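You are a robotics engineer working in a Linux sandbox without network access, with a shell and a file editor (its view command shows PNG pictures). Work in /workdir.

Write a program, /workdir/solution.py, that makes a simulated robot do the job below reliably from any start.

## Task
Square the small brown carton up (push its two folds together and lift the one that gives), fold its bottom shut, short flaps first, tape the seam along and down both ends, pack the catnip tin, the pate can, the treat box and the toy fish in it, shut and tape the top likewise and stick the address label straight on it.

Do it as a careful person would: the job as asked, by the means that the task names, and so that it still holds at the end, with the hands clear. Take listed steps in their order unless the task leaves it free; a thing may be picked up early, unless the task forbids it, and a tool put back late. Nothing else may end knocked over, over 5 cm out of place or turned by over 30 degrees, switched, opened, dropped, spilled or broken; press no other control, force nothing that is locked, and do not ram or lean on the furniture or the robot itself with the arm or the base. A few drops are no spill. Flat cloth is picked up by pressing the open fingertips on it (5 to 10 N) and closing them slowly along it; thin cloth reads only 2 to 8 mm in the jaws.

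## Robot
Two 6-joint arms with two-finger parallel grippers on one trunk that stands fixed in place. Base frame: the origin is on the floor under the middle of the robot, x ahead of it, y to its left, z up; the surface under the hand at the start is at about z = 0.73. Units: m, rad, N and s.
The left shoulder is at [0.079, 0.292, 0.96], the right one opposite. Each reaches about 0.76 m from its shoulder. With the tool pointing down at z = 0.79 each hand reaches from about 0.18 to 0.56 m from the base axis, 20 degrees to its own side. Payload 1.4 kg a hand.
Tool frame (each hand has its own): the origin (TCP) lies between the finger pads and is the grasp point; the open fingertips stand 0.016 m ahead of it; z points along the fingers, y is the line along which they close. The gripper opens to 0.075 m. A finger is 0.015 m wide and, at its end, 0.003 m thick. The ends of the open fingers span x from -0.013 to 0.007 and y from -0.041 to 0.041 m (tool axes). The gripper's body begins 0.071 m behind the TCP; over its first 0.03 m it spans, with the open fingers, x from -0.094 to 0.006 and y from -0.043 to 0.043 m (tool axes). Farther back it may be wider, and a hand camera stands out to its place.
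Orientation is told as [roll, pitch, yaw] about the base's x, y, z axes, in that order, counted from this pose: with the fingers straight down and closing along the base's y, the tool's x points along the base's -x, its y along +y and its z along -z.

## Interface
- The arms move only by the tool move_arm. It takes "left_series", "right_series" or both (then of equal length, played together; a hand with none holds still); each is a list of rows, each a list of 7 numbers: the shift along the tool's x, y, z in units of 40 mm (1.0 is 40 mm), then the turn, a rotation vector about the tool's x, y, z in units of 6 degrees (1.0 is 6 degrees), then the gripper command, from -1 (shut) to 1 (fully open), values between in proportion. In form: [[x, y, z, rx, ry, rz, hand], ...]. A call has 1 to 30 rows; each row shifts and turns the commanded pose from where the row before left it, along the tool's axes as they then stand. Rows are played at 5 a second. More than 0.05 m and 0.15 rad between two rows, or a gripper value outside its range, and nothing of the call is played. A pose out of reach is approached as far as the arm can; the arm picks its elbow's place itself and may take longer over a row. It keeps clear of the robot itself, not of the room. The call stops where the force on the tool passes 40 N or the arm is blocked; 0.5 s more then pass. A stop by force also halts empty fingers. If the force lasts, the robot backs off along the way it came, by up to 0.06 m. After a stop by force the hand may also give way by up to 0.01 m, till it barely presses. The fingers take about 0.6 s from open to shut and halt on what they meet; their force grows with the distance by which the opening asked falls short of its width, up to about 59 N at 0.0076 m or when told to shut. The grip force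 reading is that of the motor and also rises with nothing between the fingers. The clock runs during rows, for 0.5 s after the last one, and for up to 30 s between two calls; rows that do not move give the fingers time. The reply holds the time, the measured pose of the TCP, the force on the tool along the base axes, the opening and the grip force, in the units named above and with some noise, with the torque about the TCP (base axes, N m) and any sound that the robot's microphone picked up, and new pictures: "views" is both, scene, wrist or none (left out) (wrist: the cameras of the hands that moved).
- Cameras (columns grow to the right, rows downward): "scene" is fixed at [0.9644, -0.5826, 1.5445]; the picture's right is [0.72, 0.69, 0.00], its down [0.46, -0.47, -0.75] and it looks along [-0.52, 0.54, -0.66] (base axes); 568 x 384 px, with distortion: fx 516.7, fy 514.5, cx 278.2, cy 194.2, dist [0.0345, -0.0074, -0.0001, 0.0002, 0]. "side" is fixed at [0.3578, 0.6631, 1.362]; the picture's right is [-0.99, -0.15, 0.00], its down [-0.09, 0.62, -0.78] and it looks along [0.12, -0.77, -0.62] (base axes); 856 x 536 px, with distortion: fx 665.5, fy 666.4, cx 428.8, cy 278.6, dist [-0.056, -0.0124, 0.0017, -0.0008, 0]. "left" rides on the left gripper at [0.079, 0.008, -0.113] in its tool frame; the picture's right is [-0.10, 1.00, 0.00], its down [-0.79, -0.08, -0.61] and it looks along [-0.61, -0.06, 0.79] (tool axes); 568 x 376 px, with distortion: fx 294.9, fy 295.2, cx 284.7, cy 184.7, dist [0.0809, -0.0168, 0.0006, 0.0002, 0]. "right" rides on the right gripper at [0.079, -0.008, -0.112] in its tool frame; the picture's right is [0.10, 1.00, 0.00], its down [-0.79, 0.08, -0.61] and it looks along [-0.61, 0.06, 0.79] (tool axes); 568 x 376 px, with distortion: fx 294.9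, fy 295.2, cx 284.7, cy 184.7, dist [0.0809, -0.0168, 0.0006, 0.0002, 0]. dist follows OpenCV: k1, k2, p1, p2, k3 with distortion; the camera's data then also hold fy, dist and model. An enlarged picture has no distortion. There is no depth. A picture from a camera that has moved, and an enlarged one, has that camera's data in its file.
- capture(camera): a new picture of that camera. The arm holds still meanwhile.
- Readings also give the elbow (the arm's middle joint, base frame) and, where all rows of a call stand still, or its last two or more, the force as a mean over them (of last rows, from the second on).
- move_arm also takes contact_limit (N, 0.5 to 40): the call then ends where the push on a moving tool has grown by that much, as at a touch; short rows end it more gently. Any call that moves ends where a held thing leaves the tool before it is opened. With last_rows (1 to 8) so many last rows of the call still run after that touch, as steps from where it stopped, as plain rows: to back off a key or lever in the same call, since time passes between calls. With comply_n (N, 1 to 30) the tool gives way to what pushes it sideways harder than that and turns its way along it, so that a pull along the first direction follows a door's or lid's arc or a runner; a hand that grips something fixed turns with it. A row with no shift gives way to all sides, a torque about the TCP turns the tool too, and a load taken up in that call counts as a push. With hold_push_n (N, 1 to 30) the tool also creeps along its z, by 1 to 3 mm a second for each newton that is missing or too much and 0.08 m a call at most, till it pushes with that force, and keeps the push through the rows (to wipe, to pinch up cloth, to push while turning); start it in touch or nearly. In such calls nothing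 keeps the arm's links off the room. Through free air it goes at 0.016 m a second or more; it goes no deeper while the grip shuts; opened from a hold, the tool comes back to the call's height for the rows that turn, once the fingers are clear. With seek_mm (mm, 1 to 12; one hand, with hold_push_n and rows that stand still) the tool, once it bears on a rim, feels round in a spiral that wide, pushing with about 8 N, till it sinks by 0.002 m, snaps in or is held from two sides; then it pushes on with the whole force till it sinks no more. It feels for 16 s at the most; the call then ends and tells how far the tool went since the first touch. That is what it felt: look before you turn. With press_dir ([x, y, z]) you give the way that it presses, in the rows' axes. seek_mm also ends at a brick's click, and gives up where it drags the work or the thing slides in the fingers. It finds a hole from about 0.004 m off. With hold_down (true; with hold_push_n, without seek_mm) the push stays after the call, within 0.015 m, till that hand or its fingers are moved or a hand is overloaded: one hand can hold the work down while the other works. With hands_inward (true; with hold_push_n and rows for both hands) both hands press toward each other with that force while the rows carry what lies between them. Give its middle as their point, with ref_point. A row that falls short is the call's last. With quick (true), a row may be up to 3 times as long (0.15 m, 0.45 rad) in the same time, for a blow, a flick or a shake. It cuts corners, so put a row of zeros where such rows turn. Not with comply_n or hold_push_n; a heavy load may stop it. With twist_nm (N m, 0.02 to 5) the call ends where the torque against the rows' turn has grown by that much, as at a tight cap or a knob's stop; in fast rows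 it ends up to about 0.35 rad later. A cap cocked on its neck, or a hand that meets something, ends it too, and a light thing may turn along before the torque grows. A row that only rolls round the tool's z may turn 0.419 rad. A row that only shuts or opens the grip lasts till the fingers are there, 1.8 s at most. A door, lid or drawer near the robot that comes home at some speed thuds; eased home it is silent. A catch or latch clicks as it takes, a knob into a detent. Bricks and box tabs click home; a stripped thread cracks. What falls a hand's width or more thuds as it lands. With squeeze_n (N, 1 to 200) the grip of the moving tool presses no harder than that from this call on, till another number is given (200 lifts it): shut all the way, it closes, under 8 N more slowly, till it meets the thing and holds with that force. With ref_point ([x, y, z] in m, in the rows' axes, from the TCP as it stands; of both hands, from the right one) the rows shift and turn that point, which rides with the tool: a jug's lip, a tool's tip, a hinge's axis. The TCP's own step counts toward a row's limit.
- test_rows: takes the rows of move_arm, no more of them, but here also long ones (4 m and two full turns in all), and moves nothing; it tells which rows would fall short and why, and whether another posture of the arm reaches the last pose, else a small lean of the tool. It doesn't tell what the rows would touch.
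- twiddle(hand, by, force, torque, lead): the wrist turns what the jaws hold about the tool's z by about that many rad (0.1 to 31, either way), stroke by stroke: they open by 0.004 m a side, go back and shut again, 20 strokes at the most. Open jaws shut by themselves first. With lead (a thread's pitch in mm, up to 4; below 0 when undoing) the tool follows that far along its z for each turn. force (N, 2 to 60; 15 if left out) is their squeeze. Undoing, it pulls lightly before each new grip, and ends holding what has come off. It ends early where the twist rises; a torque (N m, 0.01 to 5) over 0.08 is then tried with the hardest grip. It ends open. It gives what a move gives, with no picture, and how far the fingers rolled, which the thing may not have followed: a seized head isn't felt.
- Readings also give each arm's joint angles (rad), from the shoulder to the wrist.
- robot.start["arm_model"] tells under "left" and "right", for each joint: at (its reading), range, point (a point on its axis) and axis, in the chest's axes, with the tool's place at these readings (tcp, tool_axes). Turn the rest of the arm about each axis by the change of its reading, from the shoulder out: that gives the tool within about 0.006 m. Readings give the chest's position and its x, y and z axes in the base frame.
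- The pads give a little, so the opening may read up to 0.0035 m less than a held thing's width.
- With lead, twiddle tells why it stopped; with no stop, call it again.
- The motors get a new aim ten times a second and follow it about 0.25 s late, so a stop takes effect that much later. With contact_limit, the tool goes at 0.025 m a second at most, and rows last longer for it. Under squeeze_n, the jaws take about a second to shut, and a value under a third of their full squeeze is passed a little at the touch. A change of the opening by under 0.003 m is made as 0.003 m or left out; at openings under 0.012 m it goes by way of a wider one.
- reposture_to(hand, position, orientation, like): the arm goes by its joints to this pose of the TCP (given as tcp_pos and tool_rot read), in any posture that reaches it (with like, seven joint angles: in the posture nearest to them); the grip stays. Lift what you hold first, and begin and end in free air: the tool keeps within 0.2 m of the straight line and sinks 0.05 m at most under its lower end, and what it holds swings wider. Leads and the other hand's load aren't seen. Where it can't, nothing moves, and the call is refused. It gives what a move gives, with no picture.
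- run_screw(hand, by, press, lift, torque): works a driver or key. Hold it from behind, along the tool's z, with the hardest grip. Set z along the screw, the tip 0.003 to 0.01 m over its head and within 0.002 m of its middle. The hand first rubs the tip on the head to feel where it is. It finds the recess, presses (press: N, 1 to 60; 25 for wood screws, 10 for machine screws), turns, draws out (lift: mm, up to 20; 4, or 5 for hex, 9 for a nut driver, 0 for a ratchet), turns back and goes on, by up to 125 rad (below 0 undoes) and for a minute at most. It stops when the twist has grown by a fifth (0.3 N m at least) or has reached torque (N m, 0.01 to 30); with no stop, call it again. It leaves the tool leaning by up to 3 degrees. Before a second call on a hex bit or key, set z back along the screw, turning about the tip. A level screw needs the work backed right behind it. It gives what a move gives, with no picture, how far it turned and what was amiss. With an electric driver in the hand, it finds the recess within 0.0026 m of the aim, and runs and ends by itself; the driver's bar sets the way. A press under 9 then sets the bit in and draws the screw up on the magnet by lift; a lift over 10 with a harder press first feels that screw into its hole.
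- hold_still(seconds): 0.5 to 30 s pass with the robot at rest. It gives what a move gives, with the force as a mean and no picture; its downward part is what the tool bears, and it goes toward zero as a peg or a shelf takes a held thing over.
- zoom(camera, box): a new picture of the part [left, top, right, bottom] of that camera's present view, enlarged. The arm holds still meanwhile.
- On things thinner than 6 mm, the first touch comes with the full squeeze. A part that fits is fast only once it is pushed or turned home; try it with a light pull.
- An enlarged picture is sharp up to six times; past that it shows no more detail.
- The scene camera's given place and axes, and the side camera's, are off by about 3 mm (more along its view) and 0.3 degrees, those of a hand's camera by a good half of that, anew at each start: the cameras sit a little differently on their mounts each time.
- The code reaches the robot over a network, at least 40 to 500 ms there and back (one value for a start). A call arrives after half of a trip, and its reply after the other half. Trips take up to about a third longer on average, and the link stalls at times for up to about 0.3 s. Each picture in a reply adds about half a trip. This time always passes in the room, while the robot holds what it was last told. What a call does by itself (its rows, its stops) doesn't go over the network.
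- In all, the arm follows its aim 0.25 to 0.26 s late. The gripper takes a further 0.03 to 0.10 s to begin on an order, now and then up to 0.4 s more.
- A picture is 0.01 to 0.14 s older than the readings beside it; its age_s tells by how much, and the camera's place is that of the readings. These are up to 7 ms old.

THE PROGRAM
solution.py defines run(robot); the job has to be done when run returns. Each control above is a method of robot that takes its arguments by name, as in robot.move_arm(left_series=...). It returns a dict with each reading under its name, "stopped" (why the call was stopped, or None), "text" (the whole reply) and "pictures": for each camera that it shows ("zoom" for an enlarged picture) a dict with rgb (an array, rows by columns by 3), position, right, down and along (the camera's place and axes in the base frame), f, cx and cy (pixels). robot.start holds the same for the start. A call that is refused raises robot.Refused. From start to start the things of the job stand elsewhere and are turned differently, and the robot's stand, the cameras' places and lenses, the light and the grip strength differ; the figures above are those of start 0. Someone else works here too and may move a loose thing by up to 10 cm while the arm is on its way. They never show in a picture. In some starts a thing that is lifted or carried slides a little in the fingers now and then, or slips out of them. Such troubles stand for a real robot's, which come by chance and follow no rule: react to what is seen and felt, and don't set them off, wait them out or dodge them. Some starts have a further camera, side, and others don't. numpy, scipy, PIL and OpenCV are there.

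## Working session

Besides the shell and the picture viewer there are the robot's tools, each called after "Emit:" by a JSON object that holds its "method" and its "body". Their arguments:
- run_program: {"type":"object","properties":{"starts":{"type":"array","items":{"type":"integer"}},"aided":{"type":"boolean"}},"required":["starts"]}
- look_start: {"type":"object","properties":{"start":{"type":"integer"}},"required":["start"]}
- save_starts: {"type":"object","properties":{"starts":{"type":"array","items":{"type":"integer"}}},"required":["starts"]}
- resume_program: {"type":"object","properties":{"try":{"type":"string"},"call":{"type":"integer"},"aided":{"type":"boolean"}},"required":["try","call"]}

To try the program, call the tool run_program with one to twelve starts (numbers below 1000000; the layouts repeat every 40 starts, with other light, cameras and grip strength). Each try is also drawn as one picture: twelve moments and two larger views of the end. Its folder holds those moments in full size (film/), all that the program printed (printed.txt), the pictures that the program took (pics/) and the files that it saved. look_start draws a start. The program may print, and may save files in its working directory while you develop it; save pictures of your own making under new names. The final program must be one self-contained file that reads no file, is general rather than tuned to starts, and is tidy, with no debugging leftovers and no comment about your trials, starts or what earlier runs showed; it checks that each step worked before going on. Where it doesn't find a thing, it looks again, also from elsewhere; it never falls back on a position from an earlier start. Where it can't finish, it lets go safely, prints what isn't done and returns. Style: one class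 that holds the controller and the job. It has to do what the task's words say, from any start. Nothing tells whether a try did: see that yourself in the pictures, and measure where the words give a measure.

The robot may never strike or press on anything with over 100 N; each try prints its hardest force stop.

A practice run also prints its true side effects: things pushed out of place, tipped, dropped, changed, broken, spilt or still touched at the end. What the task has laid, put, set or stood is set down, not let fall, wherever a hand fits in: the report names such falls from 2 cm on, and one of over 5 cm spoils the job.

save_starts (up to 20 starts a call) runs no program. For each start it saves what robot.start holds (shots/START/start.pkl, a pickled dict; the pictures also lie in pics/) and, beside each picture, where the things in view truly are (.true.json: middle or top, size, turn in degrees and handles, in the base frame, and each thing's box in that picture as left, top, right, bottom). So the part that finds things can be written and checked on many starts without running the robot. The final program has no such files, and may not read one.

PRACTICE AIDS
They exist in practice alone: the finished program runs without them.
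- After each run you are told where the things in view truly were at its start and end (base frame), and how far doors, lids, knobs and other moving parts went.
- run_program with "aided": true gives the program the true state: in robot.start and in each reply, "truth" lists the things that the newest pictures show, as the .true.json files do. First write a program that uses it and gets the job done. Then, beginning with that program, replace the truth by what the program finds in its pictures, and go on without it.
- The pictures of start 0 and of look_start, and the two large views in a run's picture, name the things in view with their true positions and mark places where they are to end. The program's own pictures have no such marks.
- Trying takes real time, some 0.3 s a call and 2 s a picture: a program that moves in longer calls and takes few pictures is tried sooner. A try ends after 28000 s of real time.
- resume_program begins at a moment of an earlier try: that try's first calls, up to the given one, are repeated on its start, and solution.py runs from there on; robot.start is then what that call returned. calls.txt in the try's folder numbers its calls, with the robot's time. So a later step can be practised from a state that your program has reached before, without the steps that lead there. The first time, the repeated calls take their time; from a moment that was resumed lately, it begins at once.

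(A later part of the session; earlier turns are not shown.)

```bash
cd /workdir && cat src/50_control.py src/55_planning.py src/60_looking.py
```

```text
class Packer:
    """The controller of both arms and the job that they do."""

    def __init__(self, robot):
        self.robot = robot
        self.reply = robot.start
        self.command = {h: read_pose(self.reply, h) for h in HANDS}
        self.goal = {h: joints_for(h, self.command[h]) for h in HANDS}
        self.opening = {h: FULL_OPENING for h in HANDS}
        self.drift = {h: np.zeros(6) for h in HANDS}  # the way each joint last moved, -1 to 1
        self.trim = {h: np.zeros(6) for h in HANDS}
        self.load = {h: None for h in HANDS}  # weight held, and its place in the tool's frame
        self.push = {h: None for h in HANDS}  # force to exert, and its place in the tool's frame
        self.errors = {h: np.zeros(16) for h in HANDS}
        self.mount = {h: inverse(self.command[h]) @ stated_pose(self.reply["pictures"][h]) for h in HANDS}
        self.held = {h: np.zeros((0, 4)) for h in HANDS}
        self.solids = {"stand": [(pose((0, 0, 0.83)), vec(0.15, 0.45, 0.035)), (pose((-0.04, 0, 1.2)), vec(0.03, 0.03, 0.35))]}

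    # ------------------------------------------------------------ where the hands are

    def effort(self, hand, q):
        """Joint torques for what the hand carries and pushes."""
        return sum((force @ jacobian(hand, q, point)[:3] for force, point in filter(None, (self.load[hand], self.push[hand]))),
                   np.zeros(6))

    def joints(self, hand):
        q = joints_for(hand, read_pose(self.reply, hand))
        return q - BACKLASH * self.drift[hand] - FLEX * self.effort(hand, q)

    def here(self, hand):
        """Where the tool truly is."""
        return true_pose(hand, self.joints(hand), self.errors[hand])

    def aim(self, hand):
        """Where the tool was last sent."""
        return true_pose(hand, self.goal[hand], self.errors[hand])

    def solve(self, hand, T):
        return true_joints(hand, T, self.errors[hand])

    # ------------------------------------------------------------ moving

    def order(self, hand, q):
        """The pose to command so that the joints come to rest at q."""
        step = q - self.goal[hand]
        drift = np.clip(self.drift[hand] + step / 0.004, -1, 1)
        self.trim[hand] = self.trim[hand] * np.exp(-abs(step) / 0.3 - abs(drift - self.drift[hand]))
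        self.goal[hand], self.drift[hand] = q, drift
        weight, effort = own_weight(hand, q), self.effort(hand, q)
        friction = FRICTION + FRICTION_PER_NM * abs(weight) + BACKLASH
        lead = SAG * weight + effort * (1 / STIFFNESS + FLEX) + 0.9 * friction * drift + self.trim[hand]
        return chain(hand, np.clip(q + lead, JOINT_LOW, JOINT_HIGH))[0]

    def send(self, tracks, again=3, **options):
        """Play joint tracks of equal length, one entry a row.

        Card that slides between the jaws ends a call as if it had been dropped; the rest is then played anew,
        and each step checks for itself what its hand holds.
        """
        rows, entry_of_row = {h: [] for h in tracks}, []
        for index, entries in enumerate(zip(*tracks.values())):
            orders = {h: self.order(h, q) for h, q in zip(tracks, entries)}
            parts = 1 + int(max(max(np.divide(apart(self.command[h], T), (0.048, 0.145))) for h, T in orders.items()))
            entry_of_row += [index] * parts
            for hand, T in orders.items():
                begin = self.command[hand]
                for part in range(1, parts + 1):
                    reached = blend(begin, T, part / parts)
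                    step = inverse(self.command[hand]) @ reached
                    grip = np.clip(2 * self.opening[hand] / FULL_OPENING - 1, -1, 1)
                    rows[hand].append(np.r_[step[:3, 3] / 0.04, rotvec(step[:3, :3]) / np.radians(6), grip].tolist())
                    self.command[hand] = reached
        for first in range(0, len(entry_of_row), 30):
            self.reply = self.robot.move_arm(**{h + "_series": r[first:first + 30] for h, r in rows.items()}, **options)
            stop = self.reply["stopped"] or "out of reach" * ("out of reach" in self.reply["text"])
            if not stop:
                continue
            self.take_up(tracks, anchored="now the measured one" in stop)
            row = re.search(r"row (\d+)", stop)
            if "left the tool" not in stop or not again:
                raise Trouble(f"a move did not finish: {stop}")
            index = entry_of_row[min(first + int(row[1]), len(entry_of_row)) - 1] if row else -1
            return self.send({h: track[index:] for h, track in tracks.items()}, again - 1, **options)

    def take_up(self, hands, anchored):
        """Go on from where a stopped call has left the hands."""
        for hand in hands:
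            self.drift[hand], self.trim[hand] = np.zeros(6), np.zeros(6)
            self.command[hand], self.goal[hand] = read_pose(self.reply, hand), self.joints(hand)
            if not anchored:
                with contextlib.suppress(self.robot.Refused):
                    self.robot.reposture_to(hand=hand, position=self.reply[hand + "_tcp_pos"],
                                            orientation=self.reply[hand + "_tool_rot"])

    def move(self, speed=0.12, **paths):
        """Take each named hand in straight lines through a pose or a list of poses, in step."""
        paths = {h: [self.aim(h)] + (p if isinstance(p, list) else [p]) for h, p in paths.items()}
        tracks = {h: [] for h in paths}
        for leg in range(len(next(iter(paths.values()))) - 1):
            length = max(max(np.multiply(apart(p[leg], p[leg + 1]), (1, 0.25))) for p in paths.values())
            count = max(1, int(np.ceil(length / (0.2 * speed) - 0.01)))
            for hand, p in paths.items():
                tracks[hand] += [self.solve(hand, blend(p[leg], p[leg + 1], (i + 1) / count)) for i in range(count)]
        self.send(tracks)

    def turn_joints(self, **ends):
        count = 2 + int(max(np.max(abs(q - self.goal[h])) for h, q in ends.items()) / 0.1)
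        self.send({h: np.linspace(self.goal[h], q, count + 1)[1:] for h, q in ends.items()})

    def swing(self, **targets):
        """Take each named hand to a pose by the straight way of its joints."""
        self.turn_joints(**{h: self.solve(h, T) for h, T in targets.items()})

    def settle(self, *hands, point=TIP * Z, within=0.0015, tries=4):
        """Work off what friction has left between a point of each tool and its aim.

        Joints go on in their last direction where that will do, as turning one back is less exact.
        """
        scale = vec(1, 1, 1, 0.07, 0.07, 0.07)
        for _ in range(tries):
            late = []
            for hand in hands:
                here, aim, q = self.here(hand), self.aim(hand), self.joints(hand)
                error = scale * np.r_[apply(aim, point) - apply(here, point), rotvec(aim[:3, :3] @ here[:3, :3].T)]
                if np.linalg.norm(error) < within:
                    continue
                way = np.where(self.drift[hand] < 0, -1.0, 1.0)
                J = scale[:, None] * jacobian(hand, q, point) * way
                steps = nnls(np.vstack([np.c_[J, -J], np.diag([0.03] * 6 + [0.12] * 6)]), np.r_[error, np.zeros(12)])[0]
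                onward, back = np.minimum(steps[:6], 0.04), np.minimum(steps[6:], 0.04)
                turned = back > 0.0025
                self.trim[hand] = np.where(turned, q - self.goal[hand] - way * back, self.trim[hand] + way * onward)
                self.drift[hand] = np.where(turned, -way, np.where(onward > 0.001, way, self.drift[hand]))
                late.append(hand)
            if not late:
                return
            self.send({h: [self.goal[h]] for h in late})

    def grip(self, squeeze=200, **openings):
        """Set the jaws of each named hand and give them time."""
        self.opening.update(openings)
        self.send({h: [self.goal[h]] * 2 for h in openings}, squeeze_n=squeeze)

    # ------------------------------------------------------------ choosing poses and ways

    def posture(self, hand, T):
        """Joint angles for a pose, good enough for planning."""
        errors = self.errors[hand]
        return joints_for(hand, shifted(T, -errors[6:9] - errors[12:15])) - errors[:6]

    def margin(self, hand, *poses):
        """How far the joints keep from their limits in all of these poses."""
        return min(joint_margin(self.posture(hand, T)) for T in poses)

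    def balls(self, hand, q=None, opening=None):
        errors = self.errors[hand]
        carried = np.vstack([hand_balls(hand, self.opening[hand] if opening is None else opening), self.held[hand]])
        return arm_balls(hand, (self.goal[hand] if q is None else q) + errors[:6], carried) + np.r_[errors[6:9] + errors[12:15], 0]

    def boxes(self, but=()):
        return [box for name, boxes in self.solids.items() if name not in but for box in boxes]

    def ease(self, hand, poses, boxes, opening=None, arms=(), least=-np.inf):
        """1 where the joints and the arm have all the room they need in these poses, under 0 where they have none.

        The fingertips may touch. The reckoning is cut short once it is under `least`.
        """
        postures = [self.posture(hand, T) for T in poses]
        ease = min(1, min(map(joint_margin, postures)) / EASY_MARGIN)
        for q in postures:
            if ease <= least:
                break
            balls = self.balls(hand, q, opening)
            gaps = ball_gaps(balls, boxes)
            gaps[:12] += np.repeat((1, 0.018, 0.008), 4)
            ease = min(ease, min([gaps.min()] + [gap_between(balls, arm) for arm in arms]) / EASY_GAP)
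        return ease

    @staticmethod
    def best(rate, *choices):
        """The best rating and the picks that give it, one from each list; earlier picks are preferred."""
        top, chosen = -np.inf, None
        for ranks in sorted(itertools.product(*(range(len(c)) for c in choices)), key=sum):
            picks = [c[i] for c, i in zip(choices, ranks)]
            rating = rate(top + 0.02, *picks)
            if rating > top + 0.02:
                top, chosen = rating, picks
            if top >= 0.97:
                break
        return top, chosen

    def pick(self, hand, plan, *choices, but=(), opening=None, arms=()):
        """The choices for which `plan` gives the easiest poses."""
        boxes = self.boxes(but)
        ease, picks = self.best(lambda least, *p: self.ease(hand, plan(*p), boxes, opening, arms, least), *choices)
        self.note("pick", hand, round(ease, 2), picks)  #dev
        if ease < 0:
            raise Trouble(f"the {hand} arm has no room for its next move")
        return picks

    def way_room(self, hand, stops, boxes, arm, least):
        """By how much an arm has more room than it needs on its way through these postures."""
        legs = [np.linspace(a, b, 1 + int(abs(b - a) @ JOINT_REACH / 0.015), endpoint=False) for a, b in zip(stops, stops[1:])]
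        way = np.vstack(legs + [stops[-1]])

        def gap(q):
            balls = self.balls(hand, q)
            return min(ball_gaps(balls, boxes).min(), gap_between(balls, arm))

        count = np.arange(len(way))
        needs = np.minimum(np.minimum(gap(way[0]) + 0.002 * count, gap(way[-1]) + 0.002 * count[::-1]) - 0.004, 0.025)
        room = np.inf
        for i in np.argsort(count % 4, kind="stable"):
            room = min(room, gap(way[i]) - needs[i])
            if room <= least:
                break
        return room

    def travel(self, hand, target):
        """Take a hand to a pose or a posture, round whatever is in the way."""
        begin, end = self.goal[hand], self.solve(hand, target) if target.ndim == 2 else target
        boxes, arm = self.boxes(), self.balls(OTHER[hand])
        lifts = [lift * vec(0, -1, 0, 0, 0, 0) for lift in (0, 0.15, 0.3, 0.5, 0.8)]
        detours = np.random.default_rng(0).normal(vec(0, -0.3, 0, 0, 0, 0), 0.4, (200, 6))
        ways = [[begin + a, end + b] for a in lifts for b in lifts] + [[(begin + end) / 2 + d] for d in detours[:100]]
        ways += [[begin + a / 2, end + b / 2] for a, b in zip(detours, detours[::-1])]
        ways = [np.array([begin, *np.clip(way, JOINT_LOW, JOINT_HIGH), end]) for way in ways]
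        most, chosen = -np.inf, None
        for stops in sorted(ways, key=lambda stops: np.linalg.norm(np.diff(stops, axis=0) * JOINT_REACH, axis=1).sum()):
            room = self.way_room(hand, stops, boxes, arm, most)
            if room > most:
                most, chosen = room, stops
            if most >= 0:
                break
        if most < 0: self.note("travel", hand, "room", most)  #dev
        if most < -0.02:
            raise Trouble(f"the {hand} arm finds no free way")
        legs = [np.linspace(a, b, 2 + int(abs(b - a).max() / 0.1))[1:] for a, b in zip(chosen, chosen[1:])]
        self.send({hand: np.vstack(legs)})

    def park(self, *hands):
        for hand in hands:
            self.travel(hand, PARKED * vec(SIGN[hand], 1, 1, 1, 1, 1))

    # ------------------------------------------------------------ looking and calibrating

    def look(self, hand):
        """A picture of a hand's camera with its true pose."""
        self.send({hand: [self.goal[hand]]}, views="wrist")
        return dict(self.reply["pictures"][hand], pose=self.here(hand) @ self.mount[hand], camera=hand)

    def viewpoint(self, hand, eye, target):
        """An easy tool pose that has the camera at `eye` and `target` in view beyond the fingers."""
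        sight = unit(np.subtract(target, eye))
        poses = []
        for angle in np.arange(0, 2 * np.pi, 0.15):
            R = rot(angle * sight) @ tool(Z, sight, np.cross(sight, X + Z))[:3, :3] @ rot(0.35 * Y)
            poses.append(pose(eye - R @ self.mount[hand][:3, 3], R))
        return max(poses, key=lambda T: min(self.margin(hand, T), 0.25)
                   - 0.02 * np.linalg.norm(joints_for(hand, T) - self.goal[hand]))

    def calibrate(self):
        """Look over the bench from many postures and fit each arm's errors to the mat's grid."""
        self.opening = {h: 0.0 for h in HANDS}
        sights, pictures = {h: [] for h in HANDS}, []
        for left, right in zip(SURVEY, SURVEY[::-1] * vec(-1, 1, 1, 1, -1, -1)):
            self.turn_joints(left=left, right=right)
            for hand in HANDS:
                picture = self.look(hand)
                pictures.append((picture, hand, self.joints(hand)))
                found = pose_on_grid(picture, picture["pose"], self.here(hand)[:3, 3])
                if found:
                    sights[hand].append((self.joints(hand), *found))
        self.sights = sights  #dev
        if min(map(len, sights.values())) < 4:
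            raise Trouble("the mat's grid is not seen well enough to calibrate the arms")
        self.fit_arms(sights)
        return [dict(p, pose=true_pose(h, q, self.errors[h]) @ self.mount[h]) for p, h, q in pictures]

    def fit_arms(self, sights):
        slips = [(camera @ inverse(self.mount[h]) - chain(h, q)[0])[:2, 3] for h in HANDS for q, camera, _ in sights[h]]
        self.grid_shift = np.r_[np.angle(np.exp(2j * np.pi / GRID * np.array(slips)).sum(0)) * GRID / (2 * np.pi), 0]
        for hand in HANDS:
            self.errors[hand], self.mount[hand] = fit_arm(hand, sights[hand], self.mount[hand], self.grid_shift)
            self.note("calibration", hand, len(sights[hand]), (self.errors[hand] * 1000).round(), self.grid_shift, np.array([np.linalg.norm(wrap((true_pose(hand, q, self.errors[hand]) - c @ inverse(self.mount[hand]))[:3, 3], GRID)) * 1000 for q, c, _ in sights[hand]]).round(1))  #dev
```

```bash
cd /workdir && cat dev/devlib.py dev/draw.py dev/steps.py build.py mock.py lib.py show.sh lg.py
```

```text
import pickle, base64, zlib, traceback
np.set_printoptions(precision=3, suppress=True, linewidth=220)
import os; MOCK=os.getcwd()=='/tmp/mock'
OFF=vec(-.006,-.0045,0)
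class Tap:
    """Counts calls, logs them, keeps the newest truth."""
    def __init__(s, robot): s.r=robot; s.start=robot.start; s.Refused=robot.Refused; s.n=0; s.truth={}; s.log=[]; s.owner=None; s.t=0
    def __getattr__(s, name):
        def f(**k):
            r=getattr(s.r,name)(**k); s.n+=1; s.t=r.get('time',s.t)
            if r.get('pictures'):
                for t in r.get('truth') or []: s.truth[t['name']]=dict(t,call=s.n)
            o=s.owner
            if 'time' in r: s.log.append(dict(n=s.n,r={a:b for a,b in r.items() if a not in('pictures','truth')},cmd=dict(o.command),goal=dict(o.goal),drift=dict(o.drift),moved=[h for h in HANDS if h+'_series' in k]))
            odd=[l for l in r.get('text','').split('\n') if not l.startswith(('time','stops so far','left_','right_','chest','left joints allow','right joints allow','heard: rip')) and 'of its own' not in l and l.strip()]
            if odd and name!='capture': o.note('TEXT',' | '.join(odd)[:400])
            return r
        return f
class Dev(Packer):
    def __init__(s, robot):
        s.out=open('notes.txt','w'); tap=Tap(robot); tap.owner=s
        if STATE:
            s.__dict__.update(pickle.loads(zlib.decompress(base64.b64decode(STATE)))); s.robot=tap; tap.n=s.calls; s.reply=s.reply if MOCK else robot.start
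        else: Packer.__init__(s,tap)
    def note(s,*a):
        print('[%d %.0fs]'%(s.robot.n,s.robot.t),*[round(float(x),4) if isinstance(x,float) else x for x in a],file=s.out,flush=True)
        if MOCK and a and isinstance(a[0],str) and a[0] in('near','RANGE','pick','travel'): print(' ',s.robot.n,*a)
    def mark(s,name):
        s.reply=s.robot.hold_still(seconds=0.5); s.calls=s.robot.n
        d={k:v for k,v in s.__dict__.items() if k not in('robot','out')}
        pickle.dump(d,open('ck_%s.pkl'%name,'wb')); s.note('MARK',name)
    def w(s,*p): return vec(*p)+np.round((s.grid_shift-OFF)/.05)*.05+OFF
    def snap(s,name,at=None,size=0.5,cams=('scene','side')):
        for c in cams:
            if at is None: p=s.robot.capture(camera=c)['pictures'][c]
            else:
                if not hasattr(s,'fixed'): s.fixed={}
                if c not in s.fixed:
                    p=s.robot.capture(camera=c)['pictures'][c]; s.fixed[c]=dict(p,pose=stated_pose(p),rgb=None,shape=p['rgb'].shape)
                p=s.fixed[c]; u,v=project(p,vec(*at)); H,W=p['shape'][:2]; r=min(W/2,p['f']*size/2/np.linalg.norm(p['pose'][:3,3]-at))
                u=np.clip(u,r,W-r); v=np.clip(v,r*H/W,H-r*H/W)
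                p=s.robot.zoom(camera=c,box=[int(u-r),int(v-r*H/W),int(u+r),int(v+r*H/W)])['pictures']['zoom']
            cv2.imwrite('s%04d_%s_%s.jpg'%(s.robot.n,name,c),p['rgb'][:,:,::-1])
        s.tell(name,len(cams))
    def tell(s,name,back=2):
        T={k:t for k,t in s.robot.truth.items() if t['call']>s.robot.n-back}; o=[]
        for k,t in sorted(T.items()):
            k=k.replace('small brown carton','').strip()
            if 'now' in t: o.append('%s=%.0f'%(''.join(x[0] for x in k.split()[:2]),t['now']))
            elif k in getattr(s,'watch',('','red tape gun')) or k not in('','red tape gun','inside','catnip tin','pate can','treat box','toy fish','address label','label feeder'): o.append('%s%s y%s t%s'%(k,t.get('centre'),t.get('yaw'),t.get('tilt')))
        s.note('SNAP',name,' '.join(o))
    def here(s,h): return s.aim(h) if MOCK else Packer.here(s,h)
    def furnish(s):
        s.held=getattr(s,'held',{h:np.zeros((0,4)) for h in HANDS})
        s.solids={"stand": [(pose((0, 0, 0.83)), vec(0.15, 0.45, 0.035)), (pose((-0.04, 0, 1.2)), vec(0.03, 0.03, 0.35))],'table':[(pose((.7,-.3,MAT-.02)),vec(.44,.735,.02))],'feeder':[(pose(s.w(.615,-.24,.769)),vec(.065,.06,.037))],'label':[(pose(s.w(.59,-.24,.807)),vec(.057,.038,.002))],'sign':[(pose(s.w(.78,.07,.85),rot(.5*Y)),vec(.003,.21,.14))],'gun':gun_boxes(pose(s.w(.396,.323,.761),rot(.035*Z)))}
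    def send(s,tracks,*a,**o):
        W={}
        for h in tracks:
            q=min(tracks[h],key=joint_margin)
            if joint_margin(q)<0: s.note('RANGE',h,q.round(2))
        if MOCK and hasattr(s,'solids'):
            for i in range(len(next(iter(tracks.values())))):
                A={h:s.balls(h,tracks[h][i] if h in tracks else None) for h in HANDS}
                W['arms']=min(W.get('arms',1),gap_between(*A.values()))
                for h in tracks:
                    for k,b in s.solids.items():
                        if k!='carton': W[h+' '+k]=min(W.get(h+' '+k,1),ball_gaps(A[h][8*(k=='table'):],b).min())
            W={k:round(v*1000) for k,v in W.items() if v<.006}
            if W: s.note('near',W)
        Packer.send(s,tracks,*a,**o)
    def keep(s,name,p): pickle.dump(p,open('p_%s.pkl'%name,'wb')); return p
    def err(s,name,*hands):
        for h in hands:
            A,B=s.here(h),s.aim(h); s.note(name,h,'tip',apply(A,TIP*Z),'err mm',((apply(A,TIP*Z)-apply(B,TIP*Z))*1000).round(1),'deg',np.degrees(rotvec(A[:3,:3]@B[:3,:3].T)).round(1),'F',s.reply[h+'_contact_force'],'open',s.reply[h+'_opening'])
def run(robot):
    s=Dev(robot)
    try: experiment(s)
    except Exception:
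        s.note('FAIL',' < '.join(re.findall(r'line \d+, in \w+',traceback.format_exc())[::-1]),traceback.format_exc().strip().split('\n')[-1]); s.err('end',*HANDS); s.snap('end',(.45,.05,.85),.8)
        if MOCK: print(traceback.format_exc()[-900:])
    pickle.dump(s.robot.log,open('log.pkl','wb'))
def carton_truth(s,cams=('scene','side')):
    for c in cams: s.robot.capture(camera=c)
    T={k.replace('small brown carton','').strip():t for k,t in s.robot.truth.items() if t['call']>s.robot.n-len(cams)}
    th=[t['now'] if k!='back wall' else 180-t['now'] for k,t in T.items() if k.endswith('wall')]; th=np.radians(th[0] if th else 90); c,n,t=np.cos(th),np.sin(th),.00175
    W=dict(front=vec(0,0,0),left=vec(.105-.075*c+t*n,.075*n+t*(1+c),0),right=vec(-.105-.075*c-t*n,.075*n+t*(1-c),0),back=vec(-.15*c,.15*n+2*t,0)); m=sum(W.values())/4; P=[];Q=[]
    for k,e in T.items():
        a=(k or 'front wall').split()
        if a[-1]=='wall': P.append(W[a[0]]-m); Q.append(e['centre'])
        if a[-1]=='flap': P.append(W[a[0]]-m+Z*(1 if a[1]=='top' else -1)*(.0507 if a[0] in('front','back') else .047)); Q.append(e['pivot'])
    P,Q=np.array(P),np.array(Q); R=Rotation.align_vectors(Q-Q.mean(0),P-P.mean(0))[0].as_matrix()
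    K=pose(s.w(*(Q.mean(0)-R@P.mean(0))),R); A={k.replace('small brown carton ',''):t for k,t in s.robot.truth.items()}
    F=np.radians([[A.get('%s %s flap'%(a,e),{}).get('now',0) for a in ('front','left','back','right')] for e in ('top','bottom')])
    if not MOCK and hasattr(s,'solids'): s.solids['carton']=carton_panels(K,th,F)
    return K,th
Dev.carton_truth=carton_truth
def draw(s,name,confs):
    """top and side ortho views of balls/boxes (mock only)"""
    ims=[]
    for q in confs:
        row=[]
        for ax in ((1,0),(1,2),(0,2)):
            im=np.full((420,460,3),255,np.uint8); S=500
            def px(p):
                a=-p[1]+.42 if ax[0]==1 else p[0]+.02; b=.8-p[0] if ax[1]==0 else 1.5-p[2]; return int(a*S),int(b*S)
            for T,h in s.boxes():
                c=apply(T,np.array(list(itertools.product((-1,1),repeat=3)))*h)
                for i in range(8):
                    for k in (1,2,4):
                        if i&k: cv2.line(im,px(c[i]),px(c[i^k]),(0,120,0),1)
            for h,col in zip(HANDS,((255,0,0),(0,0,255))):
                for b in s.balls(h,s.posture(h,q[h]) if h in q else None): cv2.circle(im,px(b),int(b[3]*S),col,1)
            row.append(im)
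        ims.append(np.hstack(row))
    cv2.imwrite('/workdir/pics/%s.png'%name,np.vstack(ims))
def fold_short(s,K,end=120):
    u=unit(K[:3,0]*[1,1,0]); u=u*np.sign(u[1]); c=K[:3,3]; s.opening={h:.04 for h in HANDS}
    def at(h,a,gap=.004,r=.055,t=.75):
        n=SIGN[h]*u; a=np.radians(a)
        return tool(c+n*.107+.047*Z+r*(Z*np.cos(a)-n*np.sin(a))+gap*(n*np.cos(a)+Z*np.sin(a)),-n*np.sin(t)-Z*np.cos(t),np.cross(n,Z))
    s.swing(**{h:at(h,0,.05) for h in HANDS}); s.move(**{h:at(h,0,.02) for h in HANDS}); s.settle(*HANDS)
    s.move(.04,**{h:[at(h,a,.008) for a in (0,15,30,45,60)] for h in HANDS}); s.snap('sf60',c+.05*Z,.6,('scene',)); s.err('',*HANDS)
    s.move(.04,**{h:[at(h,a) for a in (75,90,105,120,end)] for h in HANDS}); s.robot.hold_still(seconds=8); s.snap('sfend',c+.05*Z,.6,('side',)); s.err('',*HANDS)
    s.move(.08,**{h:[at(h,80),at(h,40,.05)] for h in HANDS}); s.snap('sffree',c+.05*Z,.6)
def drag(s,c,u,to,turn):
    s.opening={h:.05 for h in HANDS}; G={h:tool(c+SIGN[h]*.1*u+.011*Z,-Z,u) for h in HANDS}
    s.move(**{h:shifted(G[h],.03*Z) for h in HANDS}); s.move(.03,**G)
    s.push={h:(-4*Z+2*unit(to-c),TIP*Z) for h in HANDS}
    M=pose(to,rot(turn*Z))@pose(-c); s.move(.05,**{h:M@G[h] for h in HANDS})
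    s.push={h:None for h in HANDS}; s.move(**{h:shifted(s.aim(h),.06*Z) for h in HANDS})
def edge_pose(p,n,t,o):
    n=rot(-.35*(n[1]>0)*Z)@n
    T=tool(p,n*np.sin(t)-Z*np.cos(t),n*np.sign(n[1]))@pose((.002,0,0)); return shifted(T,-(.003+o/2)*(n*np.cos(t)+Z*np.sin(t)))
def square(s,A,B,level=.008,top=110):
    u=unit(A-B); o=level/np.sin(.55)-.006; s.opening={LEFT:0,RIGHT:o}
    G={LEFT:edge_pose(A+.0034*Z,-u,.55,0),RIGHT:edge_pose(B+level*Z,u,.55,o)}
    def off(a,z): return {h:shifted(G[h],SIGN[h]*u*a+z*Z) for h in HANDS}
    def force(f,d=u,down=0): s.push={LEFT:(-f*(d@u)*u-(1.5+f/8)*Z,TIP*Z),RIGHT:(f*d-down*Z,TIP*Z)}
    s.swing(**off(.015,.07)); s.move(**off(.014,.008)); s.settle(*HANDS); force(0,u,2); s.move(.03,**off(.012,-.001)); s.move(.02,**off(0,-.001))
    for f in (4,7,12,18):
        force(f,u,1.5*(f<7)); s.send({h:[s.goal[h]]*2 for h in HANDS})
        if f==7: s.move(.03,right=shifted(G[RIGHT],.015*Z))
        if max(apart(s.here(h),s.aim(h))[0] for h in HANDS)>.025: raise Trouble('lost at %d'%f)
    def at(a,f,back=0):
        t=np.radians(a); PA=A-.6*u*.15*(1-np.cos(min(t,1.57))); PB=PA-(.21+.15*np.cos(t))*u+(.0035+.15*np.sin(t))*Z; force(f,unit(PA-PB))
        s.move(.05,left=edge_pose(PA+back*u+.0034*Z,-u,max(.55,t-1.05),0),right=edge_pose(PB+back*(Z-u),u,.55,o))
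    for a,f in ((12,18),(20,15),(30,12),(45,9),(60,7),(75,6),(90,5),(105,4)):
        at(a,f)
        if max(apart(s.here(h),s.aim(h))[0] for h in HANDS)>.04: raise Trouble('lost at %d'%a)
    s.sq=(A-.09*u,u,o)
def lean(s,a,f):
    PA,u,o=s.sq; t=np.radians(a); PB=PA-(.21+.15*np.cos(t))*u+(.0035+.15*np.sin(t))*Z; s.push[RIGHT]=(f*unit(.35*u-Z),TIP*Z)
    s.move(.05,right=edge_pose(PB,u,.55,o))
def pad_pose(p,n,t,up=Z):
    y=n*np.cos(t)+up*np.sin(t)
    return tool(p+.0375*y,n*np.sin(t)-up*np.cos(t),y*np.sign(n[1]))@pose((.002,0,0))

def stand_up(s,K,to,lean=.7):
    a=unit(K[:3,2]*[1,1,0]); a=a*np.sign(a[0]); u=np.cross(Z,a); c=K[:3,3]
    f0=np.r_[(c+.1267*a)[:2],MAT]; f1=np.r_[(to-.0785*a)[:2],MAT]
    def at(ph,sg,side,back=0):
        t=min(1,ph/1.2); foot=f0+t*(f1-f0)+.012*np.sin(np.pi*t)*Z
        H=foot+rot(u*ph)@(-.1774*a+.1553*Z)+side*u; d=rot(u*np.clip(ph+.3,lean,1.35))@-a; z=unit(-d+sg*.45*u)
        return tool(H+.04*d-back*z,z,sg*np.cross(u,d))
    PH=np.linspace(0,np.pi/2,10)
    m,h,sg,side=max((round(s.margin(h,at(0,sg,side,.08),at(np.pi/2,sg,side,.05),*[at(p,sg,side) for p in PH]),2),h,sg,side) for h in HANDS for sg in (1,-1) for side in (-.02*sg,))
    s.note('stand_up',m,h,sg,side)
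    if MOCK: print(m,h,sg)
    s.opening[h]=.06; G=at(0,sg,side)
    s.swing(**{h:shifted(at(0,sg,side,.08),-.02*Z)}); s.move(.08,**{h:shifted(G,-.025*Z-.008*a)}); s.snap('pinch0',c+.05*Z,.6,('side',))
    s.opening[h]=.01; s.move(.05,**{h:G}); s.grip(25,**{h:0}); s.snap('pinch',c+.05*Z,.6,('side',))
    s.move(.08,**{h:[at(p,sg,side) for p in PH[1:6]]}); s.snap('mid',c+.05*Z,.6,('scene',))
    s.move(.08,**{h:[at(p,sg,side) for p in PH[6:8]]}); s.snap('mid',c+.05*Z,.6,('scene',))
    s.move(.05,**{h:[at(p,sg,side) for p in PH[8:]]}); s.snap('up',c+.05*Z,.6,('scene',)); s.err('up',h)
    s.grip(**{h:.03}); s.move(**{h:at(np.pi/2,sg,side,.05)})
def turn_by_flap(s,K,to,turn,top):
    u=unit(K[:3,0]*[1,1,0]); c=K[:3,3]; M=pose(np.r_[to[:2],c[2]],rot(turn*Z))@pose(-c)
    def plan(h,side,sg,lean,bend):
        n=side*np.cross(Z,u); G=tool(c+.0767*n+(top-c[2]+.045)*Z,-Z+lean*u+bend*n,sg*n); up=pose((0,0,-.045))
        return [G@up,G,shifted(G,.005*Z),shifted(M@G,.005*Z),M@G,M@G@up]
    e,p=s.best(lambda least,*p:s.ease(p[0],plan(*p),s.boxes(('carton',)),.04,least=least),HANDS,(1,-1),(1,-1),(0,.3,-.3,.6,-.6),(0,)); s.note('pick',e,p); h=p[0]; P=plan(*p)
    s.opening[h]=.04; s.travel(h,P[0]); s.move(**{h:P[1]}); s.grip(25,**{h:0})
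    s.move(.06,**{h:P[2:5]}); s.grip(**{h:.04}); s.move(**{h:P[5]}); s.solids['carton']=[(M@T,b) for T,b in s.solids['carton']]; s.park(h)
def crease(s,c,u,hands,a=155,depth=.022):
    O={}
    def at(h,o,z,p=None):
        lean,t=p or O[h]; return tool(c+SIGN[h]*u*(.1095-o/2)+z*Z,-Z+lean*np.cross(u,Z)-t*SIGN[h]*u,u)
    for h in hands: s.opening[h]=.05; O[h]=s.pick(h,lambda *p:[at(h,.04,z,p) for z in (.05,-depth)],(.3,.4,.2),(.1,.2,.3),but=('carton',)); s.travel(h,at(h,.04,.05))
    s.push={h:(-4*Z,TIP*Z) if h in hands else None for h in HANDS}
    s.move(.05,**{h:at(h,.042,-depth) for h in hands}); end=.003+depth*np.tan(np.radians(180-a))
    for o in (.036,.025,end):
        s.opening.update({h:o for h in hands}); s.send({h:[s.solve(h,at(h,o,-depth))]*2 for h in hands},squeeze_n=30)
    s.robot.hold_still(seconds=5); s.snap('crease',c,.4,('scene',)); s.err('',*hands); s.push={h:None for h in HANDS}
    s.opening.update({h:.045 for h in hands}); s.move(.06,**{h:[at(h,.035,-depth/2),at(h,.035,.05)] for h in hands})
def fold_pair(s,c,u,half,end,r0,F,hold=5):
    s.opening={h:.06 for h in HANDS}; O={}
    def jaws(a): return np.interp(a,(35,75),(.06,.02))
    def at(h,a,gap=.002,p=None):
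        t,lean=p or O[h]; n=SIGN[h]*u; o=jaws(a); t=t*np.interp(a,(30,75),(.6,1)); r=np.interp(a,(20,70),(r0,.042)); a=np.radians(a); z=unit(-n*np.sin(t)-Z*np.cos(t)+lean*np.cross(u,Z))
        return tool(c+n*half+r*(Z*np.cos(a)-n*np.sin(a))+gap*(n*np.cos(a)+Z*np.sin(a)),z,u)@pose((.002,-SIGN[h]*o/2,0))
    for h in HANDS: O[h]=s.pick(h,lambda *p:[shifted(at(h,0,.012,p),.035*Z),at(h,end,0,p)],(.75,.85,.95),(.1,.3,-.1,.5,.7),but=('carton',))
    for h in HANDS: s.travel(h,shifted(at(h,0,.012),.035*Z))
    s.move(**{h:at(h,0,.008) for h in HANDS})
    def now(h):
        p=apply(s.here(h),(-.002,SIGN[h]*s.opening[h]/2,TIP))-c-SIGN[h]*u*half; a,b=-p@u*SIGN[h],p[2]
        return np.degrees(np.arctan2(a,b)),np.hypot(a,b)
    A={h:0 for h in HANDS}
    for i in range(14):
        to={h:min(A[h]+20,min(A.values())+32,end) for h in HANDS}
        s.push={h:(-F*np.interp(A[h],(0,10,40,90),(.7,1,1,.7))*(SIGN[h]*u*np.cos(np.radians(A[h]))+Z*np.sin(np.radians(A[h]))),vec(0,SIGN[h]*jaws(to[h])/2,TIP)) for h in HANDS}; s.opening={h:jaws(to[h]) for h in HANDS}
        s.move(.05,**{h:at(h,to[h]) for h in HANDS}); A={h:now(h)[0]+2 for h in HANDS}; s.note(np.array([now(h) for h in HANDS]).ravel())
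        if min(A.values())>end-13 and min(to.values())==end: break
    else: raise Trouble('flap jammed')
    s.robot.hold_still(seconds=hold); s.snap('fp',c,.4,('scene',)); s.err('',*HANDS); s.push={h:None for h in HANDS}
    s.move(.06,**{h:[at(h,70),at(h,40),shifted(at(h,10,.02),.02*Z)] for h in HANDS})
def gun_truth(s):
    s.robot.capture(camera='scene'); t=s.robot.truth['red tape gun']; return pose(s.w(*t['handles'][0]),rot(np.radians(t['yaw'])*Z))
def take_gun(s,T,flip):
    s.G=pose((.04 if flip else .028,0,-.009),DOWN@rot(flip*np.pi*Z)); s.opening[LEFT]=.05; s.solids['gun']=gun_boxes(T)
    s.travel(LEFT,shifted(T@s.G,.08*Z)); del s.solids['gun']; s.move(left=shifted(T@s.G,.004*Z)); s.settle(LEFT); s.move(left=T@s.G); s.grip(left=0)
    s.G=inverse(T)@s.here(LEFT); s.G[1,3]=0; s.G[:3,:3]=tool(Z,s.G[:3,2]*[1,0,1],Y*(1-2*flip))[:3,:3]
    s.load[LEFT]=(4*Z,apply(inverse(s.G),GUN_BALANCE)); s.move(.06,left=shifted(T@s.G,.03*Z)); s.held[LEFT]=placed(inverse(s.G),GUN_BALLS)
def put_gun(s,T):
    s.move(left=shifted(T@s.G,.03*Z)); s.held[LEFT]=np.zeros((0,4)); s.move(.04,left=shifted(T@s.G,-.002*Z)); s.load[LEFT]=None; s.send({LEFT:[s.goal[LEFT]]})
    s.grip(left=.05); s.move(left=shifted(T@s.G,.09*Z))
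def gun_pose(C,d,a,h,tau):
    gx=-(Z*np.cos(tau)+d*np.sin(tau)); gy=-(d*np.cos(tau)-Z*np.sin(tau)); R=np.stack([gx,gy,np.cross(gx,gy)],1)
    return pose(C+a*d+h*Z-R@ROLLER,R)
def hold_pose(C,d,a,b,hd,tilt,cl,z=0):
    w=np.cross(Z,d); psi=np.arctan2(d[1],d[0]); al=heading(psi+hd)*np.sin(tilt)-Z*np.cos(tilt); y=heading(psi+cl)
    return tool(C+a*d+b*w+z*Z,al-y*(al@y),y)
EH,RR=.1085,.012
def path(t):
    """roller place (a,h) and outward normal at arc length t from the top's middle"""
    g,t=np.sign(t) or 1,abs(t); ang=np.clip((t-EH)/RR,0,np.pi/2); n=vec(g*np.sin(ang),np.cos(ang))
    return vec(g*min(t,EH),-max(0,t-EH-RR*np.pi/2))+RR*n,n
def gun_state(s,h,C,d,name):
    w=np.cross(Z,d); M=np.stack([d,w,Z]); Gm=s.here(h)@inverse(s.G); f=M@s.reply[h+'_contact_force']+4*Z; gx=M@Gm[:3,0]; heard=s.reply.get('heard')
    s.robot.capture(camera=h); t=s.robot.truth['red tape gun']; a,b=apply(inverse(Gm),[s.w(*t['handles'][0]),s.w(*t['centre'])])-[[0,0,0],[.0937,.0177,0]]; e=a+(b-a)*2.5
    s.note(name,'abh',(1000*M@(apply(Gm,ROLLER)-C)).round(),'slip',(1000*e[1:]).round(),'tau',round(np.degrees(np.arctan2(-gx[0],-gx[2]))),'axis',np.degrees(M@Gm[:3,2])[[0,2]].round(1),'F',f.round(),'M',(M@s.reply[h+'_torque']).round(2),heard)
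def roll_to(s,h,C,d,t0,t1,tau,F=4.5,drag=1,step=.012,log=1):
    R=apply(inverse(s.G),ROLLER); B=np.stack([d,Z]); ts=np.arange(-.22,.22,.001); PP=np.array([path(t)[0] for t in ts])
    for t in np.linspace(t0,t1,2+int(abs(t1-t0)/step))[1:]:
        r=apply(s.here(h),R)-C; tm=ts[np.argmin(np.linalg.norm(PP-B@r,axis=1))]; n=path(tm)[1]
        s.push[h]=((-F*n+drag*vec(n[1],-n[0]))@B,R); s.move(.04,**{h:gun_pose(C,d,*path(t)[0],np.radians(tau(t)))@s.G})
        if log: gun_state(s,h,C,d,round(t*1000))
def fix_grip(s,h):
    if MOCK: return
    s.robot.capture(camera=h); t=s.robot.truth['red tape gun']; a,b=apply(s.G@inverse(s.here(h)),[s.w(*t['handles'][0]),s.w(*t['centre'])]); ang=-np.arctan2((b-a)[2],(b-a)[0])
    s.G=inverse(pose(a*[1,0,1],rot(ang*Y)))@s.G; s.note('grip',np.degrees(ang),a); s.load[h]=(4*Z,apply(inverse(s.G),GUN_BALANCE)); s.held[h]=placed(inverse(s.G),GUN_BALLS)
def peek(s,h,name,eye,at):
    s.opening[h]=.075 if s.load[h] is None else 0; s.travel(h,s.viewpoint(h,eye,at)); p=s.look(h); u,v=project(p,at); r=min(284,p['f']*.14/np.linalg.norm(eye-at)); u=np.clip(u,r,568-r); v=np.clip(v,r*.66,376-r*.66)
    p=s.robot.zoom(camera=h,box=[int(u-r),int(v-r*.66),int(u+r),int(v+r*.66)])['pictures']['zoom']; cv2.imwrite('s%04d_%s.jpg'%(s.robot.n,name),p['rgb'][:,:,::-1])
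"""build.py [experiment.py [checkpoint.pkl]]: no argument builds the final program."""
import sys,glob,base64,zlib,pickle
src=''.join(open(f).read() for f in sorted(glob.glob('/workdir/src/*.py')))
if len(sys.argv)==1:
    src=''.join(l for l in src.splitlines(True) if not l.rstrip().endswith('#dev'))
else:
    st=''
    if len(sys.argv)>2:
        b=open(sys.argv[2],'rb').read(); st=base64.b64encode(zlib.compress(b)).decode(); print('resume at call',pickle.loads(b)['calls'])
    src+=open('/workdir/dev/devlib.py').read()+open('/workdir/dev/draw.py').read()+open('/workdir/dev/steps.py').read()+open(sys.argv[1]).read()+'\nSTATE=%r\n'%st
open('/workdir/solution.py','w').write(src); compile(src,'solution.py','exec')
"""Kinematic stand-in for smoke tests: python3 mock.py [start]"""
import sys,os,runpy,copy
from kin import *
import geo
class Mock:
    class Refused(Exception): pass
    def __init__(s,n):
        s.start=geo.start(n); s.truth=list(geo.truth(n).values()); s.start['truth']=s.truth
        s.T={h:read_pose(s.start,h) for h in SIDES}; s.g={h:1 for h in SIDES}; s.t=0; s.n=0
    def reply(s,pics=()):
        s.n+=1
        r={'stopped':None,'text':'','time':s.t,'truth':s.truth,'pictures':{c:dict(s.start['pictures'][c if c!='zoom' else 'scene']) for c in pics}}
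        for h in SIDES:
            T=s.T[h]; q=ik(h,T); g=SIGN[h]
            r.update({h+'_tcp_pos':T[:3,3].tolist(),h+'_tool_rot':Rotation.from_matrix(T[:3,:3]@DOWN).as_euler('xyz').tolist(),h+'_contact_force':[0,0,0],h+'_torque':[0,0,0],h+'_opening':(s.g[h]+1)*.0375,h+'_grasp_force':0,h+'_joint angles':[-g*q[0],q[1],0,q[2],q[3],np.pi/2+g*q[4],-g*q[5]]})
        return r
    def move_arm(s,left_series=None,right_series=None,views=None,**k):
        if left_series and right_series: assert len(left_series)==len(right_series)
        for h,S in zip(SIDES,(left_series,right_series)):
            if S is None: continue
            assert 1<=len(S)<=30; worst=9
            for r in S:
                r=np.array(r); m=3 if k.get('quick') else 1
                assert np.linalg.norm(r[:3])*.04<=.05*m and np.linalg.norm(r[3:6])*np.radians(6)<=.15*m and abs(r[6])<=1,r
                s.T[h]=s.T[h]@pose(r[:3]*.04,rot(r[3:6]*np.radians(6))); s.g[h]=r[6]
                q=ik(h,s.T[h])
                if margin(q)<worst: worst,wq,wp=margin(q),q,s.T[h][:3,3]
            if worst<0: print('  mock: call',s.n+1,h,'out of range',wq.round(2),wp.round(3))
        s.t+=len(left_series or right_series)*.2+.7
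        return s.reply([h for h,S in zip(SIDES,(left_series,right_series)) if S and views in('wrist','both')]+(['scene'] if views in('scene','both') else []))
    def reposture_to(s,hand,position,orientation,**k): s.T[hand]=pose(position,Rotation.from_euler("xyz",orientation).as_matrix()@DOWN); return s.reply()
    def hold_still(s,seconds): s.t+=seconds; return s.reply()
    def capture(s,camera): return {'pictures':s.reply([camera])['pictures'],'truth':s.truth}
    def zoom(s,camera,box): return {'pictures':s.reply(['zoom'])['pictures'],'truth':s.truth}
if __name__=='__main__':
    m=Mock(int(sys.argv[1]) if len(sys.argv)>1 else 0); os.makedirs('/tmp/mock',exist_ok=True); os.chdir('/tmp/mock')
    G=runpy.run_path('/workdir/solution.py'); G.get('Packer',Mock).fit_arms=lambda s,x: setattr(s,'grid_shift',np.zeros(3))
    if G.get('STATE'): m.T=G['pickle'].loads(G['zlib'].decompress(G['base64'].b64decode(G['STATE'])))['command']
    G['run'](m); print('mock ok',m.n,'calls',round(m.t),'s')
import glob,pickle
exec(''.join(open(f).read() for f in sorted(glob.glob('/workdir/src/*.py'))))
from mont import mont
np.set_printoptions(precision=3,suppress=True,linewidth=220)
def load(f): return pickle.load(open(f,'rb'))
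def plane_view(p,origin,u,v,size,res,tick=0.01):
    """picture of the plane origin+a*u+b*v (a right, b up), with tick marks"""
    a=np.arange(size[0],size[1],res); b=np.arange(size[3],size[2],-res)
    P=vec(*origin)+a[None,:,None]*vec(*u)+b[:,None,None]*vec(*v); uv=project(p,P).astype(np.float32)
    im=cv2.remap(p['rgb'][:,:,::-1].copy(),uv[...,0],uv[...,1],cv2.INTER_CUBIC)
    if tick:
        for i in np.arange(np.ceil(size[0]/tick),size[1]/tick):
            for j in np.arange(np.ceil(size[2]/tick),size[3]/tick):
                c=(int(round((i*tick-size[0])/res)),int(round((size[3]-j*tick)/res))); cv2.circle(im,c,1 if (i%5 or j%5) else 3,(255,0,0),-1)
                if i%5==0 and j%5==0: cv2.putText(im,'%d,%d'%(round(i*tick*1000),round(j*tick*1000)),(c[0]+3,c[1]-3),0,.4,(255,255,255),1)
    return im
def loadpng(f):
    import json
    p=json.load(open(f[:-4]+'.json')); p['rgb']=cv2.imread(f)[:,:,::-1].copy(); p['pose']=stated_pose(p); return p
# show.sh [cols width pattern]: notes and montage of the newest run
rm -f pics/m.png; d=$(sh last.sh); echo $d; cut -c1-220 $d/notes.txt | sed 's/red tape gun\[0.489, 0.344, 0.761\] y2.0 t0//'; python3 mont.py ${1:-4} ${2:-400} $d/s[0-9]*${3:-}.jpg
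"""lg.py RUN FROM TO [hands]: tip, error and force by call"""
import sys; from lib import *
d=glob.glob('runs/%03d_*'%int(sys.argv[1]))[0] if sys.argv[1].isdigit() else 'runs/'+sys.argv[1]
ck=load((sorted(glob.glob(d+'/ck_*.pkl')) or ['runs/009_start0/ck_cal.pkl'])[0])
for e in load(d+'/log.pkl'):
    if int(sys.argv[2])<=e['n']<=int(sys.argv[3]) and e['moved']:
        o=''
        for h in sys.argv[4:] or HANDS:
            q=joints_for(h,read_pose(e['r'],h)); p=apply(true_pose(h,q,ck['errors'][h]),TIP*Z); a=apply(true_pose(h,e['goal'][h],ck['errors'][h]),TIP*Z)
            o+=' %s %s e%s F%s o%.4f'%(h[0],p.round(3),((p-a)*1000).round().astype(int),e['r'][h+'_contact_force'],e['r'][h+'_opening'])
        print(e['n'],o)
```

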